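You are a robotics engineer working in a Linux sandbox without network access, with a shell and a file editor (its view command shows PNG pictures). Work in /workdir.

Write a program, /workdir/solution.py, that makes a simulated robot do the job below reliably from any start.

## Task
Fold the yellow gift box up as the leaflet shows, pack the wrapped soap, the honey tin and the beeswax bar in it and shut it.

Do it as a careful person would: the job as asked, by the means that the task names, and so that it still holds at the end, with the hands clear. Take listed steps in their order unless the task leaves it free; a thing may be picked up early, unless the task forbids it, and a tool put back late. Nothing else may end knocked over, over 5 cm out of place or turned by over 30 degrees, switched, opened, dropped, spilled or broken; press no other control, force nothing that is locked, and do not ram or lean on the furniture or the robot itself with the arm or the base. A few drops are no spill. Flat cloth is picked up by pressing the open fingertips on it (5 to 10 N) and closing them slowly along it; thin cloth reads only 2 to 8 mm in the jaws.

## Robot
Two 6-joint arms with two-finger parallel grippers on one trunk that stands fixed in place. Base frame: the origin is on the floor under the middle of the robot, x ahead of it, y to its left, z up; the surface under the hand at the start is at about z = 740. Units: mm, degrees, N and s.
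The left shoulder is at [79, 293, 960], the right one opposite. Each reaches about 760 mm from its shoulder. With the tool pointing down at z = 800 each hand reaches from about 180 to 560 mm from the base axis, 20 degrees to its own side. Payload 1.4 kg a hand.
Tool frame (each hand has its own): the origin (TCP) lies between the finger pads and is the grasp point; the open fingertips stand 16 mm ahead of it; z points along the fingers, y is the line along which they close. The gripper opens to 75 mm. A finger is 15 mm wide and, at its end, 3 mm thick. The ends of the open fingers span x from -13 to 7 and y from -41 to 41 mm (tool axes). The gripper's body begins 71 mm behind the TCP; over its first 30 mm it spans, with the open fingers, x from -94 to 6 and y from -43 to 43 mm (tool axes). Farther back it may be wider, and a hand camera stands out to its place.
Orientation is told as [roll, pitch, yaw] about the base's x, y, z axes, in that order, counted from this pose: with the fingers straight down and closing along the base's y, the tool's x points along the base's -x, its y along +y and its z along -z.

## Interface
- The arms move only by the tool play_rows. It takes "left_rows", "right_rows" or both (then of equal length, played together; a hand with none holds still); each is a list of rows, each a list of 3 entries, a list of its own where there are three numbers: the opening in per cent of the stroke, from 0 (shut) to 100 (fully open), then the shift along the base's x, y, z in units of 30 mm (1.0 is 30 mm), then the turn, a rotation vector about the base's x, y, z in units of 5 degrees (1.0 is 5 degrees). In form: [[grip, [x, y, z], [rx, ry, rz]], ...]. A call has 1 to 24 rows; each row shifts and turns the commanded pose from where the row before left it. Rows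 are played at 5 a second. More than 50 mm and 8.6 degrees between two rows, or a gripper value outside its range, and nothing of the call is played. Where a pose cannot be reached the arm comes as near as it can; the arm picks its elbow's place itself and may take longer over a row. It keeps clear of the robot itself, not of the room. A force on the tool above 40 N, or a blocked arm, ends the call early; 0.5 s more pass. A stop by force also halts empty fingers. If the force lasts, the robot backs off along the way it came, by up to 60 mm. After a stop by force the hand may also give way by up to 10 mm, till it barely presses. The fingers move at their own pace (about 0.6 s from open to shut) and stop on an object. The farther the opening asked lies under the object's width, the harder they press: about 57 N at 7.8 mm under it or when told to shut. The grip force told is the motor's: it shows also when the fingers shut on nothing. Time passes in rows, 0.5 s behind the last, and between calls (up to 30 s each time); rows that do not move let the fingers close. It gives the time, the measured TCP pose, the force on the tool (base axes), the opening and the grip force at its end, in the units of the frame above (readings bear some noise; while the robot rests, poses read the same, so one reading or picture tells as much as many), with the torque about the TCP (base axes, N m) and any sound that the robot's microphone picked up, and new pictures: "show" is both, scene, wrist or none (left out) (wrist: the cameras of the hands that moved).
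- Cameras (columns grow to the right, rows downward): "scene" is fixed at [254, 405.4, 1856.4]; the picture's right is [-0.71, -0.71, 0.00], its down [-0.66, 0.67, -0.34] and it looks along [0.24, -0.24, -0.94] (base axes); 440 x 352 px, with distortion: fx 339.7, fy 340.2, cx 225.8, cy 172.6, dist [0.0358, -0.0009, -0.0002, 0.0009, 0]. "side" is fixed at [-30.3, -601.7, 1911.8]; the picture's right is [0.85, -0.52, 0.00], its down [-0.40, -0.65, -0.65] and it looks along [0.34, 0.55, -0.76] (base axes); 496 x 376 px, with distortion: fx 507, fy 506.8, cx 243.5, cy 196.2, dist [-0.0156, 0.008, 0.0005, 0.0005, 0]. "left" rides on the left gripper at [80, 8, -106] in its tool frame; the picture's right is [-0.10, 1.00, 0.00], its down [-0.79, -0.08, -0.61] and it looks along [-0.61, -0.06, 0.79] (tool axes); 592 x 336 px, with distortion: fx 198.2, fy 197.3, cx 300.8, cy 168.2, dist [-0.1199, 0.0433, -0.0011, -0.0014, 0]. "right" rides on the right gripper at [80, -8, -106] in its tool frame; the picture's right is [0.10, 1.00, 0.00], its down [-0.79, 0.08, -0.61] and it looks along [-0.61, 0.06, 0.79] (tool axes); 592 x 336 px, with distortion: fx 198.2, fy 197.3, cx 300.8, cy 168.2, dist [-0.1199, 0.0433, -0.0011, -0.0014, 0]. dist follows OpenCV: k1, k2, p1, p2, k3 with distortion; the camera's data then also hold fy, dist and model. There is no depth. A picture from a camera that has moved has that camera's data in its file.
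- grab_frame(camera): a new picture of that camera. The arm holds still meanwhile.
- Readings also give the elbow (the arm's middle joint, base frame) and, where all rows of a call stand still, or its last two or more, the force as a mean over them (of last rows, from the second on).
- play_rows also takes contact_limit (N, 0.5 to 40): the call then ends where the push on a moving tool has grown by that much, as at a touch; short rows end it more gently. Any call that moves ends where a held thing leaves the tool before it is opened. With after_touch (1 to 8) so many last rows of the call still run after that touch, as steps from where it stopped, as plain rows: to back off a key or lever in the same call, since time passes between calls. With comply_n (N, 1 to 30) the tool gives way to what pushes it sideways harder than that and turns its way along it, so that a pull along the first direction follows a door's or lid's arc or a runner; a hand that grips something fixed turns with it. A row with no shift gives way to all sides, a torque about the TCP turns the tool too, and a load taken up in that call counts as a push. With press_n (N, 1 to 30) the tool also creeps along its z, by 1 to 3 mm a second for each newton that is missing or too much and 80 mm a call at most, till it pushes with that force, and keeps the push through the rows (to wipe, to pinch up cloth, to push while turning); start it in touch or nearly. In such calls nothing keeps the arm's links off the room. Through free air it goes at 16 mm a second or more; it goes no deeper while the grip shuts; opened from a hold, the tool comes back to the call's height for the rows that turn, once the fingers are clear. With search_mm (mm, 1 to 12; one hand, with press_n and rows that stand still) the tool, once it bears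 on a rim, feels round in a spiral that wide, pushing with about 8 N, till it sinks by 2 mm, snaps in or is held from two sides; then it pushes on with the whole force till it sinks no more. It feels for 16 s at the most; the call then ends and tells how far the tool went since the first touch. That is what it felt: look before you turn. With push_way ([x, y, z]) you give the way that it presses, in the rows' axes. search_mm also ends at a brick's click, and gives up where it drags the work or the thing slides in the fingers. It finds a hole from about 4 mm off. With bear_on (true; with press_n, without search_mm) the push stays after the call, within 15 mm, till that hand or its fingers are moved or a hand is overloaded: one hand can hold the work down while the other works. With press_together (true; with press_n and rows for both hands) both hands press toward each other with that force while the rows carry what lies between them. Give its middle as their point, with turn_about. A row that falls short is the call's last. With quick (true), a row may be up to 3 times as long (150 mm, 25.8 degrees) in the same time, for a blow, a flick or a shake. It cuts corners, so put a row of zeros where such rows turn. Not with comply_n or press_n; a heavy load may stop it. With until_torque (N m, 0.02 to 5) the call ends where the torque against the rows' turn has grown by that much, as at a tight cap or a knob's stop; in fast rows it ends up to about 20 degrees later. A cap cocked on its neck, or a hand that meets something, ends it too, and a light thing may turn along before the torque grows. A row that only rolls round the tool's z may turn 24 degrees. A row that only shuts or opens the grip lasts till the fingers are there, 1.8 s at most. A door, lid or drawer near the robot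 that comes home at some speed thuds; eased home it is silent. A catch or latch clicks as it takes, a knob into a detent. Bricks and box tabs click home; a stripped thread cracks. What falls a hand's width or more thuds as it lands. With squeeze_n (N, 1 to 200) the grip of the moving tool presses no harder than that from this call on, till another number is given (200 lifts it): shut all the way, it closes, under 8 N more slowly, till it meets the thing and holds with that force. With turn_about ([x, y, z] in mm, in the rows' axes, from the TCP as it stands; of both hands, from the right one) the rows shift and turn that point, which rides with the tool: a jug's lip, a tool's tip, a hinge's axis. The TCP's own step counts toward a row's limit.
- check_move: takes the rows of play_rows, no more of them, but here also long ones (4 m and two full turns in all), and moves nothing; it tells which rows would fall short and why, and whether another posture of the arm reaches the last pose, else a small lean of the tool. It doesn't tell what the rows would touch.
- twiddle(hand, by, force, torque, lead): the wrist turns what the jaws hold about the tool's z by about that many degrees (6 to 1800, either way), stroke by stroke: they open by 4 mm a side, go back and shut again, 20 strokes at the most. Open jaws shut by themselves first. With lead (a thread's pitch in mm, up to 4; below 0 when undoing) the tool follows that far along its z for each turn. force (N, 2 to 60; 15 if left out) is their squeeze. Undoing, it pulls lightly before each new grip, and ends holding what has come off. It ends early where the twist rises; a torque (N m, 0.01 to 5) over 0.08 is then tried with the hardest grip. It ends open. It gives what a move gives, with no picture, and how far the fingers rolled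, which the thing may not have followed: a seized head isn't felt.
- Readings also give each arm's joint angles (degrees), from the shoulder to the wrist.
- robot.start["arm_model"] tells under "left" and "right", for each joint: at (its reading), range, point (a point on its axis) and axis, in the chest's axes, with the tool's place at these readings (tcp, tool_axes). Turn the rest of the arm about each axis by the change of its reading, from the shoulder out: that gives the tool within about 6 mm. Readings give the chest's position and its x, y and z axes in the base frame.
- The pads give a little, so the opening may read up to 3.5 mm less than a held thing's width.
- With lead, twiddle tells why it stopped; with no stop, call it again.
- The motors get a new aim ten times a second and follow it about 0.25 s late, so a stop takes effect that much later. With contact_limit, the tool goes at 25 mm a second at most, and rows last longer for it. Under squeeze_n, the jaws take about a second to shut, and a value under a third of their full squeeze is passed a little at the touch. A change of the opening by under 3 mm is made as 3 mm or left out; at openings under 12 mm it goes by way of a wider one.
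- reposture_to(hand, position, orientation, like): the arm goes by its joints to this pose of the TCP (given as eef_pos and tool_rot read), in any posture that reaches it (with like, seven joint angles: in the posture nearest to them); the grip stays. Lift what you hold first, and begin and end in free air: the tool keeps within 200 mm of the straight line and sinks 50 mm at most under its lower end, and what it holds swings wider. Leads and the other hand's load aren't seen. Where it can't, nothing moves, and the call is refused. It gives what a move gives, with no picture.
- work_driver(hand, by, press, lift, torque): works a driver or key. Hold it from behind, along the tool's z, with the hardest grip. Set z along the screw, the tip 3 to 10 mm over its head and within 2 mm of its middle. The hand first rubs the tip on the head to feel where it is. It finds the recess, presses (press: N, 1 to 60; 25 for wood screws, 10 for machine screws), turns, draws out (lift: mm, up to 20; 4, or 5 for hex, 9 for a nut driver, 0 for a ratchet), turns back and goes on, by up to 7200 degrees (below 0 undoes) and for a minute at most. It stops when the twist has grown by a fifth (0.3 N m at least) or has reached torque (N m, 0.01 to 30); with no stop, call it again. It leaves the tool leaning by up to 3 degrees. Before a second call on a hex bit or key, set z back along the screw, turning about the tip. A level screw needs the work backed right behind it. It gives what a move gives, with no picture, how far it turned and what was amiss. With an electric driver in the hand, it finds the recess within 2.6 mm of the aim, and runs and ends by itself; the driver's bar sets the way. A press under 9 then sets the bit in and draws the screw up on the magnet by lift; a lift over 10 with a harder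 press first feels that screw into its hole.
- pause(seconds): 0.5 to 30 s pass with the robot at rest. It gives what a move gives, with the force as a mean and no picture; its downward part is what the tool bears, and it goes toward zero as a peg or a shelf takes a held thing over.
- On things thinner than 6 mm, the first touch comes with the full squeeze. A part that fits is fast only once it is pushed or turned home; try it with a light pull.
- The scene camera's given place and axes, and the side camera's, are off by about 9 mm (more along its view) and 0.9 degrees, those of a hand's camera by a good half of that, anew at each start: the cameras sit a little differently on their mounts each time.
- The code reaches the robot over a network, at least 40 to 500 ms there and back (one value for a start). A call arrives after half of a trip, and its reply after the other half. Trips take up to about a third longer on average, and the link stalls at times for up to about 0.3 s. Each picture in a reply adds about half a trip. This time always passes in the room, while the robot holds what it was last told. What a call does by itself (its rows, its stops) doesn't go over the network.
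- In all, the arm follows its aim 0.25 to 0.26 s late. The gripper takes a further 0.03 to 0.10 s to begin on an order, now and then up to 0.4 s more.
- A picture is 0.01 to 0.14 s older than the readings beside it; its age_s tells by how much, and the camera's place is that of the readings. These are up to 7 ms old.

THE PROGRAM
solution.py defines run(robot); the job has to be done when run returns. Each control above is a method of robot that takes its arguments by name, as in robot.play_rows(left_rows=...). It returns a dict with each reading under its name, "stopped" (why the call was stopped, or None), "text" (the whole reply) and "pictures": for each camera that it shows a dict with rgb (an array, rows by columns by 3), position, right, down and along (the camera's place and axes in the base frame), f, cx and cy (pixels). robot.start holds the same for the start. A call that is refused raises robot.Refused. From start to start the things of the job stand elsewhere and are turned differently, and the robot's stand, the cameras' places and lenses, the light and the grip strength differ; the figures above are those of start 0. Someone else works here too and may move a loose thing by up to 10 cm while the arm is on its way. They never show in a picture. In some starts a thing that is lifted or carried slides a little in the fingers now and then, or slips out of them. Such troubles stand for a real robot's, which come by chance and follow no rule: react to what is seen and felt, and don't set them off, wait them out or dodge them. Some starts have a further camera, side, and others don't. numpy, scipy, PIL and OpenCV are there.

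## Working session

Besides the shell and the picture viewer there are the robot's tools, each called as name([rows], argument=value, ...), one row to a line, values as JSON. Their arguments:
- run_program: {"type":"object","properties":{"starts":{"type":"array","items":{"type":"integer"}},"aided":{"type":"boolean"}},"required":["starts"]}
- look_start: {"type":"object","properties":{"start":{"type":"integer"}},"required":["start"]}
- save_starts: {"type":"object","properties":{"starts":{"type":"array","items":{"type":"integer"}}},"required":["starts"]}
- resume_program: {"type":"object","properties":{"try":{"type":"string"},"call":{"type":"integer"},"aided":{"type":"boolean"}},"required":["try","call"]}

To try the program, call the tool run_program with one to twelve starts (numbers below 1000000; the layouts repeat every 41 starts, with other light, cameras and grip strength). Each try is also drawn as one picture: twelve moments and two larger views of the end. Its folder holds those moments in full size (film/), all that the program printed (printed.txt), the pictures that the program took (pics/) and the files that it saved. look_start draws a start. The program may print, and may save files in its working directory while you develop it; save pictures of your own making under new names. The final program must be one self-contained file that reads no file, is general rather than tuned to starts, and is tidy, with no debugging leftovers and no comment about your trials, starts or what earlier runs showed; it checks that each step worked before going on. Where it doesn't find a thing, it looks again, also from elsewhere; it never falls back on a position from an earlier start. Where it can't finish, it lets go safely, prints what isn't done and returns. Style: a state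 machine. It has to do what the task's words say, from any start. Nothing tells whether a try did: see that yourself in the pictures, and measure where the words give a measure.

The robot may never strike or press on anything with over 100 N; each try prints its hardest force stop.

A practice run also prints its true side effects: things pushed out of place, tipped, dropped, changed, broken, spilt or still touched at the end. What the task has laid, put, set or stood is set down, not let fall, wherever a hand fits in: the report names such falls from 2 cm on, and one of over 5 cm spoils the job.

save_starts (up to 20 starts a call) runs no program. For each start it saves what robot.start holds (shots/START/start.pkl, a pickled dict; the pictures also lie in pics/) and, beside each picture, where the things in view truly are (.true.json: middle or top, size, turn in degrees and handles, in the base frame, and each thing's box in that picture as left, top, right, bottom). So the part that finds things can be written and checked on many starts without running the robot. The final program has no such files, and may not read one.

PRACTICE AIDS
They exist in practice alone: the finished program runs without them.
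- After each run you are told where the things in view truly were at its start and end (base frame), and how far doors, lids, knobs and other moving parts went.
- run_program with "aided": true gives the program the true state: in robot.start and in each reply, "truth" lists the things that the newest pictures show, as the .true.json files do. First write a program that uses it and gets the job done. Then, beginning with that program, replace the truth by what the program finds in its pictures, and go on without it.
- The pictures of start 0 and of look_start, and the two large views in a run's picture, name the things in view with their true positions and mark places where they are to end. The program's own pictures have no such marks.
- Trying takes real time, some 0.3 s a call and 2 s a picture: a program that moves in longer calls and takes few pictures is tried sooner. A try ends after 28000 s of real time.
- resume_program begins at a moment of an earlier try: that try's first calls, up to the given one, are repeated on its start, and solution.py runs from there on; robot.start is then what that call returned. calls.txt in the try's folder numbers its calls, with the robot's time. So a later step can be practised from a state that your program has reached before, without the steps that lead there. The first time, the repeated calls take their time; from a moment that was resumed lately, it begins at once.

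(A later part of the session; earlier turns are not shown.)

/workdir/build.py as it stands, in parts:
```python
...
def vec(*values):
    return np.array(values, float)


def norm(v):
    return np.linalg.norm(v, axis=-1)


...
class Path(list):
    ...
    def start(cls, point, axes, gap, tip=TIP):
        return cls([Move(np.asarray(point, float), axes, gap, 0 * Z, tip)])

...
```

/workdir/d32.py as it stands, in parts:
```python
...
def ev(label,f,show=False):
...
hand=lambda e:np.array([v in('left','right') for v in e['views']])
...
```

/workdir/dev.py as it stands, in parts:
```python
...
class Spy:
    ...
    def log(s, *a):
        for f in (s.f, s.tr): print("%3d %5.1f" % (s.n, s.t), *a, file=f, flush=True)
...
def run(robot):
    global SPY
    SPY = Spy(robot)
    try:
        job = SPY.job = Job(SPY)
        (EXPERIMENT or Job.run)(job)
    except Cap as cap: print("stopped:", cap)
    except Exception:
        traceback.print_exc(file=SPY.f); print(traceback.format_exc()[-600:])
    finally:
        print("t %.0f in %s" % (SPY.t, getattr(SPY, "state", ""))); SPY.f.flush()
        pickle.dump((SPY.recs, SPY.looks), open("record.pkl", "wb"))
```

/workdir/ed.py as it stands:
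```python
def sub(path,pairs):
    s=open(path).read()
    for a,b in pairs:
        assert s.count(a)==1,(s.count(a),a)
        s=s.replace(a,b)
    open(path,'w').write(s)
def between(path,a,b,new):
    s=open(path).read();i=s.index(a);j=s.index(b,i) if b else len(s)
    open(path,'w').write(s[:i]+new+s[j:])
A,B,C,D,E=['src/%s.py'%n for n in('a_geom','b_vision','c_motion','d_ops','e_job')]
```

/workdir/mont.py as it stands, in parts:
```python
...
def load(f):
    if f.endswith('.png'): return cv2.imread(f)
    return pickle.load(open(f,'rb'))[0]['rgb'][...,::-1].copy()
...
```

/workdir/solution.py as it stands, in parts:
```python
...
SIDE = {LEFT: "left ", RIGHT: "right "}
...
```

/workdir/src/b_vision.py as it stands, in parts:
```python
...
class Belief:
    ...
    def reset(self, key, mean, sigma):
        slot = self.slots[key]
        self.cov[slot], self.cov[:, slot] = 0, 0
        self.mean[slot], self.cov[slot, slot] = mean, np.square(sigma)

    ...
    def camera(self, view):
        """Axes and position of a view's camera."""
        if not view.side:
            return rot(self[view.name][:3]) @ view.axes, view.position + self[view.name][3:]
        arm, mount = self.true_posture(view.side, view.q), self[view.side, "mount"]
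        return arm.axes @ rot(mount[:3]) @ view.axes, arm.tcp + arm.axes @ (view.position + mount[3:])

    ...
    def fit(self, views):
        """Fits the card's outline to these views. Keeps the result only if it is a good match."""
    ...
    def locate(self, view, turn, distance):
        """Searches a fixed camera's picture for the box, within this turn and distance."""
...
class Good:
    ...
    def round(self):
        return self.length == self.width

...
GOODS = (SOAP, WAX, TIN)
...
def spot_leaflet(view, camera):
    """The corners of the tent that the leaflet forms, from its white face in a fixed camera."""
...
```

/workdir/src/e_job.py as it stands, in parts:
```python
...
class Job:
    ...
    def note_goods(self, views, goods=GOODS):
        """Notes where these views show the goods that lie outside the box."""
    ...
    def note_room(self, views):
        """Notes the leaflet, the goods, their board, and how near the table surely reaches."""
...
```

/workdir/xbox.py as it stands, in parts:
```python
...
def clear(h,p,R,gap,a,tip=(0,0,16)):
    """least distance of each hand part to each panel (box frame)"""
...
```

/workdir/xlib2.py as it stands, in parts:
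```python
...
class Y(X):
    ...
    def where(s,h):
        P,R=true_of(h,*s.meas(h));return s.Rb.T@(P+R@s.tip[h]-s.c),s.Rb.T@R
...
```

```bash
cd /workdir; cat >> d32.py <<'EOF'
noside=lambda e:np.array([v!='side' for v in e['views']])
print('--- without side camera')
o=[e for e in o if not e['many']]
ev('known hand',lambda e:((e['P'][...,0]+5*e['P'][...,2]*np.where(hand(e),1,.5))*noside(e)).sum(1),True)
print('--- with');ev('known hand',lambda e:((e['P'][...,0]+5*e['P'][...,2]*np.where(hand(e),1,.5))).sum(1),True)
print(collections.Counter((e['run'],'side' in e['views']) for e in o if e['name']=='back').most_common()[-3:], sum('side' not in e['views'] for e in o))
EOF
python3 d32.py | sed -n '/--- without/,$p'
cat > d36.py <<'EOF'
from rec import *
import rec, multiprocessing as mp
_c=convincing
def conv(*a):
    global LAST;LAST=a;return _c(*a)
rec.convincing=conv
class Rb:
    def __init__(s,i): s.start=pickle.load(open('shots/%d/start.pkl'%i,'rb'))
def one(i):
    T={};seen={}
    for f in glob.glob('shots/%d/pics/*.true.json'%i):
        for t in json.load(open(f))['things']: T[t['name']]=t;seen.setdefault(f.split('_')[-1].split('.')[0],set()).add(t['name'])
    J=Job(Rb(i));B=J.belief;V={v.name:v for v in J.first_views};v=V['scene']
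    B.reset('place',(420,150,0),(300,300,90));B.locate(v,88,300);ok=B.fit([v]);t=T['yellow gift box']
    s='%d %s %d/%d'%(i,'ok' if ok else 'FAIL',*LAST[:2])+' %s'%(B.place-vec(*t['centre'][:2],(t['yaw']+180)%180-90)).round().astype(int)
    for n in ('side','left'):
        if n in V: ok=B.fit([v,V[n]]);s+=' %s %.2f'%(n[0],LAST[0]/max(LAST[1],1))
    s+=' leaf '+''.join('+' if spot_leaflet(V[n],B.camera(V[n])) is not None else '-' for n in('scene','side') if n in V)
    J.planner.solids.clear();J.note_room([V[n] for n in('scene','side') if n in V])
    for n in('scene','side','right'):
        if n not in V: continue
        J2=Job(Rb(i));J2.belief=B;J2.planner.solids={k:x for k,x in J.planner.solids.items() if k=='leaflet'}
        f=J2.note_goods([V[n]]);s+=' |'+n[:2]
        for g in GOODS:
            if g in f: e=norm(f[g][:2]-vec(*T[g.name]['centre'][:2])) if g.name in T else -1;s+=' %2.0f'%e+'!'*int(e>25)
            else: s+='  X' if g.name in seen[n] else '  .'
    s+=' board %s'%('none' if J.board is None else round(norm(J.board[:2]-vec(*T['goods board']['centre'][:2]))) if 'goods board' in T else '?')
    return s
if __name__=='__main__':
    with mp.Pool(2) as p: print('\n'.join(p.map(one,range(1025,1065),1)))
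EOF
time python3 d36.py
```

```text
--- without side camera
   061_start1 344 tuck prior 80 got 120 true 82 
   061_start13 416 left wing prior 96 got 48 true 96 
   061_start13 416 right wing prior 96 got 120 true 95 
   061_start13 429 lid prior 60 got 36 true 58 
   061_start13 429 tuck prior 113 got -24 true 109 
   061_start13 445 lid prior 39 got -6 true 35 
   061_start13 445 tuck prior 79 got 0 true 82 
   061_start13 445 left wing prior 102 got -24 true 96 
   061_start30 280 lid prior 2 got -18 true -2 
   061_start37 80 front prior 88 got 54 true 16 
   062_start50 275 right wing prior 6 got -12 true 6 
   062_start51 456 lid prior 96 got 108 true 91 
   062_start55 133 right back ear prior 75 got 78 true 44 
   062_start63 72 front prior 88 got 60 true 12 
   062_start63 93 front prior 88 got 88 true 22 
   065_start47 478 lid prior 89 got 108 true 91 
   065_start50 333 right wing prior 5 got -24 true 5 
   065_start65 416 right wing prior 95 got -42 true 93 
   065_start68 412 tuck prior 80 got 120 true 80 
   065_start75 362 tuck prior 80 got 120 true 79 
known hand {(False, np.True_): 16, (False, np.False_): 4} margins [-16656.  -9783.  -2910.   -169.    207.    476.    731.]
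--- with
   061_start13 416 left wing prior 96 got 120 true 96 
   061_start13 429 lid prior 60 got 36 true 58 
   061_start13 429 tuck prior 113 got -24 true 109 
   061_start13 445 tuck prior 79 got -30 true 82 
   061_start13 445 left wing prior 102 got -24 true 96 
   061_start37 80 front prior 88 got 66 true 16 
   062_start47 72 front prior 88 got 102 true 82 
   062_start55 133 right back ear prior 75 got 75 true 44 
   062_start61 74 front prior 88 got 102 true 82 
   062_start63 72 front prior 88 got 60 true 12 
   062_start63 93 front prior 88 got 88 true 22 
   065_start50 333 right wing prior 5 got -24 true 5 
   065_start75 146 right front ear prior 75 got 96 true 80 
known hand {(False, np.True_): 9, (False, np.False_): 4} margins [-19575. -11354.  -3095.    244.    480.    749.   1057.]
[(('067_start93', True), 3), (('067_start94', True), 3), (('067_start95', True), 3)] 0
1025 ok 205/205 [-2 12 -1] s 1.00 l 1.00 leaf ++ |sc  6  6  9 |si  4  3  4 |ri 42! 36! 35! board 7
1026 ok 211/211 [-18  17   1] s 1.00 l 0.99 leaf ++ |sc  7  7  7 |si  7  X  4 |ri  X 31! 23 board ?
1027 ok 199/206 [-11  -3  -1] s 0.97 l 0.96 leaf ++ |sc  9 10 11 |si  9  9 11 |ri 26!  X  X board ?
1028 ok 194/194 [-3 -6  1] s 0.99 l 0.98 leaf ++ |sc  3  3  4 |si  1  4  3 |ri  X 33! 32! board ?
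1029 ok 201/201 [2 7 1] s 1.00 l 1.00 leaf ++ |sc 13 13 12 |si  X  X 11 |ri 39! 50! 64! board ?
1030 ok 179/180 [-3  4  1] s 1.00 l 0.99 leaf ++ |sc  7  6  8 |si 10  7  8 |ri  X 24 21 board ?
1031 ok 206/206 [ 0 30  0] s 1.00 l 1.00 leaf ++ |sc  8  8 11 |si 15  8  X |ri 20 18 25 board ?
1032 ok 204/212 [ 4 12 -1] s 0.99 l 0.97 leaf ++ |sc  5  7  5 |si  6  8  6 |ri 29!  X  X board ?
1033 ok 187/187 [-10  -7   0] s 1.00 l 1.00 leaf ++ |sc  6  X  X |si  X  9  3 |ri  X  4  6 board 3
1034 ok 152/153 [-6  5  0] s 1.00 l 0.99 leaf ++ |sc  X  6  4 |si  5  3  7 |ri 18 24 28! board 7
1035 ok 226/226 [ 0  4 -1] s 1.00 l 0.99 leaf ++ |sc  4  5  5 |si 10  6  6 |ri  X 12 12 board ?
1036 ok 194/194 [ 0 10  1] s 1.00 l 0.99 leaf ++ |sc 11 12 11 |si 11 13  X |ri  X 28! 21 board ?
1037 ok 183/188 [-21  10   1] s 0.99 l 0.99 leaf ++ |sc 13 14 14 |si 12 14 15 |ri  X  X 47! board ?
1038 ok 221/221 [ 2 14 -1] s 1.00 l 1.00 leaf ++ |sc  8  7 10 |si 11  8  8 |ri 12 15 21 board 12
1039 ok 190/193 [-5 11 -2] s 0.99 l 0.98 leaf ++ |sc  7  7  6 |si  X  4  6 |ri 10 14 16 board ?
1040 ok 180/180 [9 2 0] s 1.00 l 1.00 leaf ++ |sc  3  1  1 |si  5  X  X |ri 15 11  9 board ?
1041 ok 223/223 [17  8  1] s 1.00 l 1.00 leaf ++ |sc 10 10 10 |si  X  9  X |ri  X 28! 21 board ?
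1042 ok 235/235 [15 -2  0] s 1.00 l 1.00 leaf ++ |sc  5  7  9 |si  9  9  X |ri 59! 44!  X board ?
1043 ok 205/205 [12  0  0] s 1.00 l 0.99 leaf ++ |sc 10  8  7 |si 11 12 11 |ri  X 24  X board 9
1044 ok 196/196 [-2 14  0] s 1.00 l 0.98 leaf ++ |sc  8  8 10 |si  X  8  9 |ri 16  X  X board ?
1045 ok 221/221 [10  7  0] s 1.00 l 1.00 leaf ++ |sc  1  2  2 |si  2  2  1 |ri  X  X  X board ?
1046 ok 206/207 [ 13 -11   1] s 0.99 l 0.97 leaf ++ |sc 11 10  8 |si 13 11 12 |ri  X  X  X board ?
1047 ok 254/254 [-15 -21   0] s 1.00 l 0.88 leaf ++ |sc 18 18 19 |si  X 21 23 |ri  X  X  X board ?
1048 ok 239/239 [-8 -9  0] s 0.99 l 1.00 leaf ++ |sc  8  8  8 |si 10  X  X |ri  X 27! 38! board ?
1049 ok 238/238 [-14  -7   0] s 1.00 l 1.00 leaf ++ |sc  3  3  3 |si  3  X  X |ri 37!  X  X board ?
1050 ok 226/226 [11  5  1] s 1.00 l 0.98 leaf ++ |sc  8  7  7 |si  X  6  8 |ri 18 18  X board ?
1051 ok 223/225 [ 6 47  0] s 1.00 l 0.98 leaf ++ |sc 22 21 22 |si 28! 23 24 |ri 10 11  X board ?
1052 ok 209/209 [-17  17   0] s 1.00 l 1.00 leaf ++ |sc 10 11 11 |si  9 10 10 |ri 18 19 16 board ?
1053 ok 229/229 [25 -4  1] s 1.00 l 0.93 leaf ++ |sc  X 10 11 |si  7  8  X |ri  X  X  X board ?
1054 ok 200/200 [ -4 -10  -1] s 1.00 l 1.00 leaf ++ |sc  X  5  3 |si  5  5  4 |ri  7  7  7 board 1
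1055 ok 269/269 [-4 -2  0] s 1.00 l 0.97 leaf ++ |sc  5  5  4 |si  5  5  5 |ri 14 16 14 board ?
1056 ok 194/194 [  6 -15  -1] s 1.00 l 1.00 leaf ++ |sc  6  7  6 |si 183! 12  X |ri  X  X  X board ?
1057 ok 195/195 [ 3 11 -1] s 1.00 l 0.99 leaf ++ |sc  5  6  X |si  7  7  X |ri 16 10  3 board 10
1058 ok 208/208 [ 2 -5  0] s 1.00 l 1.00 leaf ++ |sc  5  7  4 |si  5  6  4 |ri 36! 40! 52! board ?
1059 ok 185/185 [ 11 -13   0] s 1.00 l 1.00 leaf ++ |sc  8  X  X |si 11  8  X |ri 15 16 20 board 9
1060 ok 230/230 [13 13  0] s 1.00 l 1.00 leaf ++ |sc 11 11 10 |si 13  X  X |ri 28! 29! 33! board ?
1061 ok 198/198 [-9 -5  0] s 1.00 l 1.00 leaf ++ |sc  X  2  3 |si  9  6 132! |ri 28! 31! 37! board 5
1062 ok 186/186 [ 14 -24  -1] s 1.00 l 0.98 leaf ++ |sc 10  9 10 |si 11 10  X |ri 14  4  2 board ?
1063 ok 234/234 [17 -9  0] s 1.00 l 1.00 leaf ++ |sc  9  9  9 |si  8  8  8 |ri  X 34! 27! board ?
1064 ok 245/248 [-9 10  0] s 0.99 l 0.95 leaf ++ |sc  6  6  6 |si  5  6  5 |ri  X  X  X board ?
real	0m30.172s
user	0m56.477s
sys	0m0.907s
```

```bash
cd /workdir; cat mk.sh; python3 - <<'EOF'
from ed import *
sub('dev.py',[('''    SPY = Spy(robot)
''','''    SPY = Spy(robot)
    if globals().get("NOSIDE") and int(robot.start["pictures"]["scene"]["rgb"].sum()) % NOSIDE == 0:
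        SPY.start = {**robot.start, "pictures": {k: v for k, v in robot.start["pictures"].items() if k != "side"}}
        print("no side camera"); SPY.log("NO SIDE")
''')])
EOF
./mk.sh dev "CAP=1050;TROUBLES=5;NOSIDE=3"; cp -r src src_068; python3 -c "
import ast;ast.parse(open('solution.py').read())"; grep -n "NOSIDE" solution.py | head
```

```text
#!/bin/bash
# ./mk.sh            final build;  ./mk.sh dev "CAP=200"   adds the logging harness
cat src/a_geom.py src/b_vision.py src/c_motion.py src/d_ops.py src/e_job.py > build.py
if [ "$1" = dev ]; then { cat build.py; echo; echo "CAP=1e9;TROUBLES=99;STOP_AT=();EXPERIMENT=None"; echo "$2"; cat dev.py; } > solution.py; else cp build.py solution.py; fi
python3 -m py_compile solution.py && wc -l solution.py
2675 solution.py
2577:CAP=1050;TROUBLES=5;NOSIDE=3
2664:    if globals().get("NOSIDE") and int(robot.start["pictures"]["scene"]["rgb"].sum()) % NOSIDE == 0:
```

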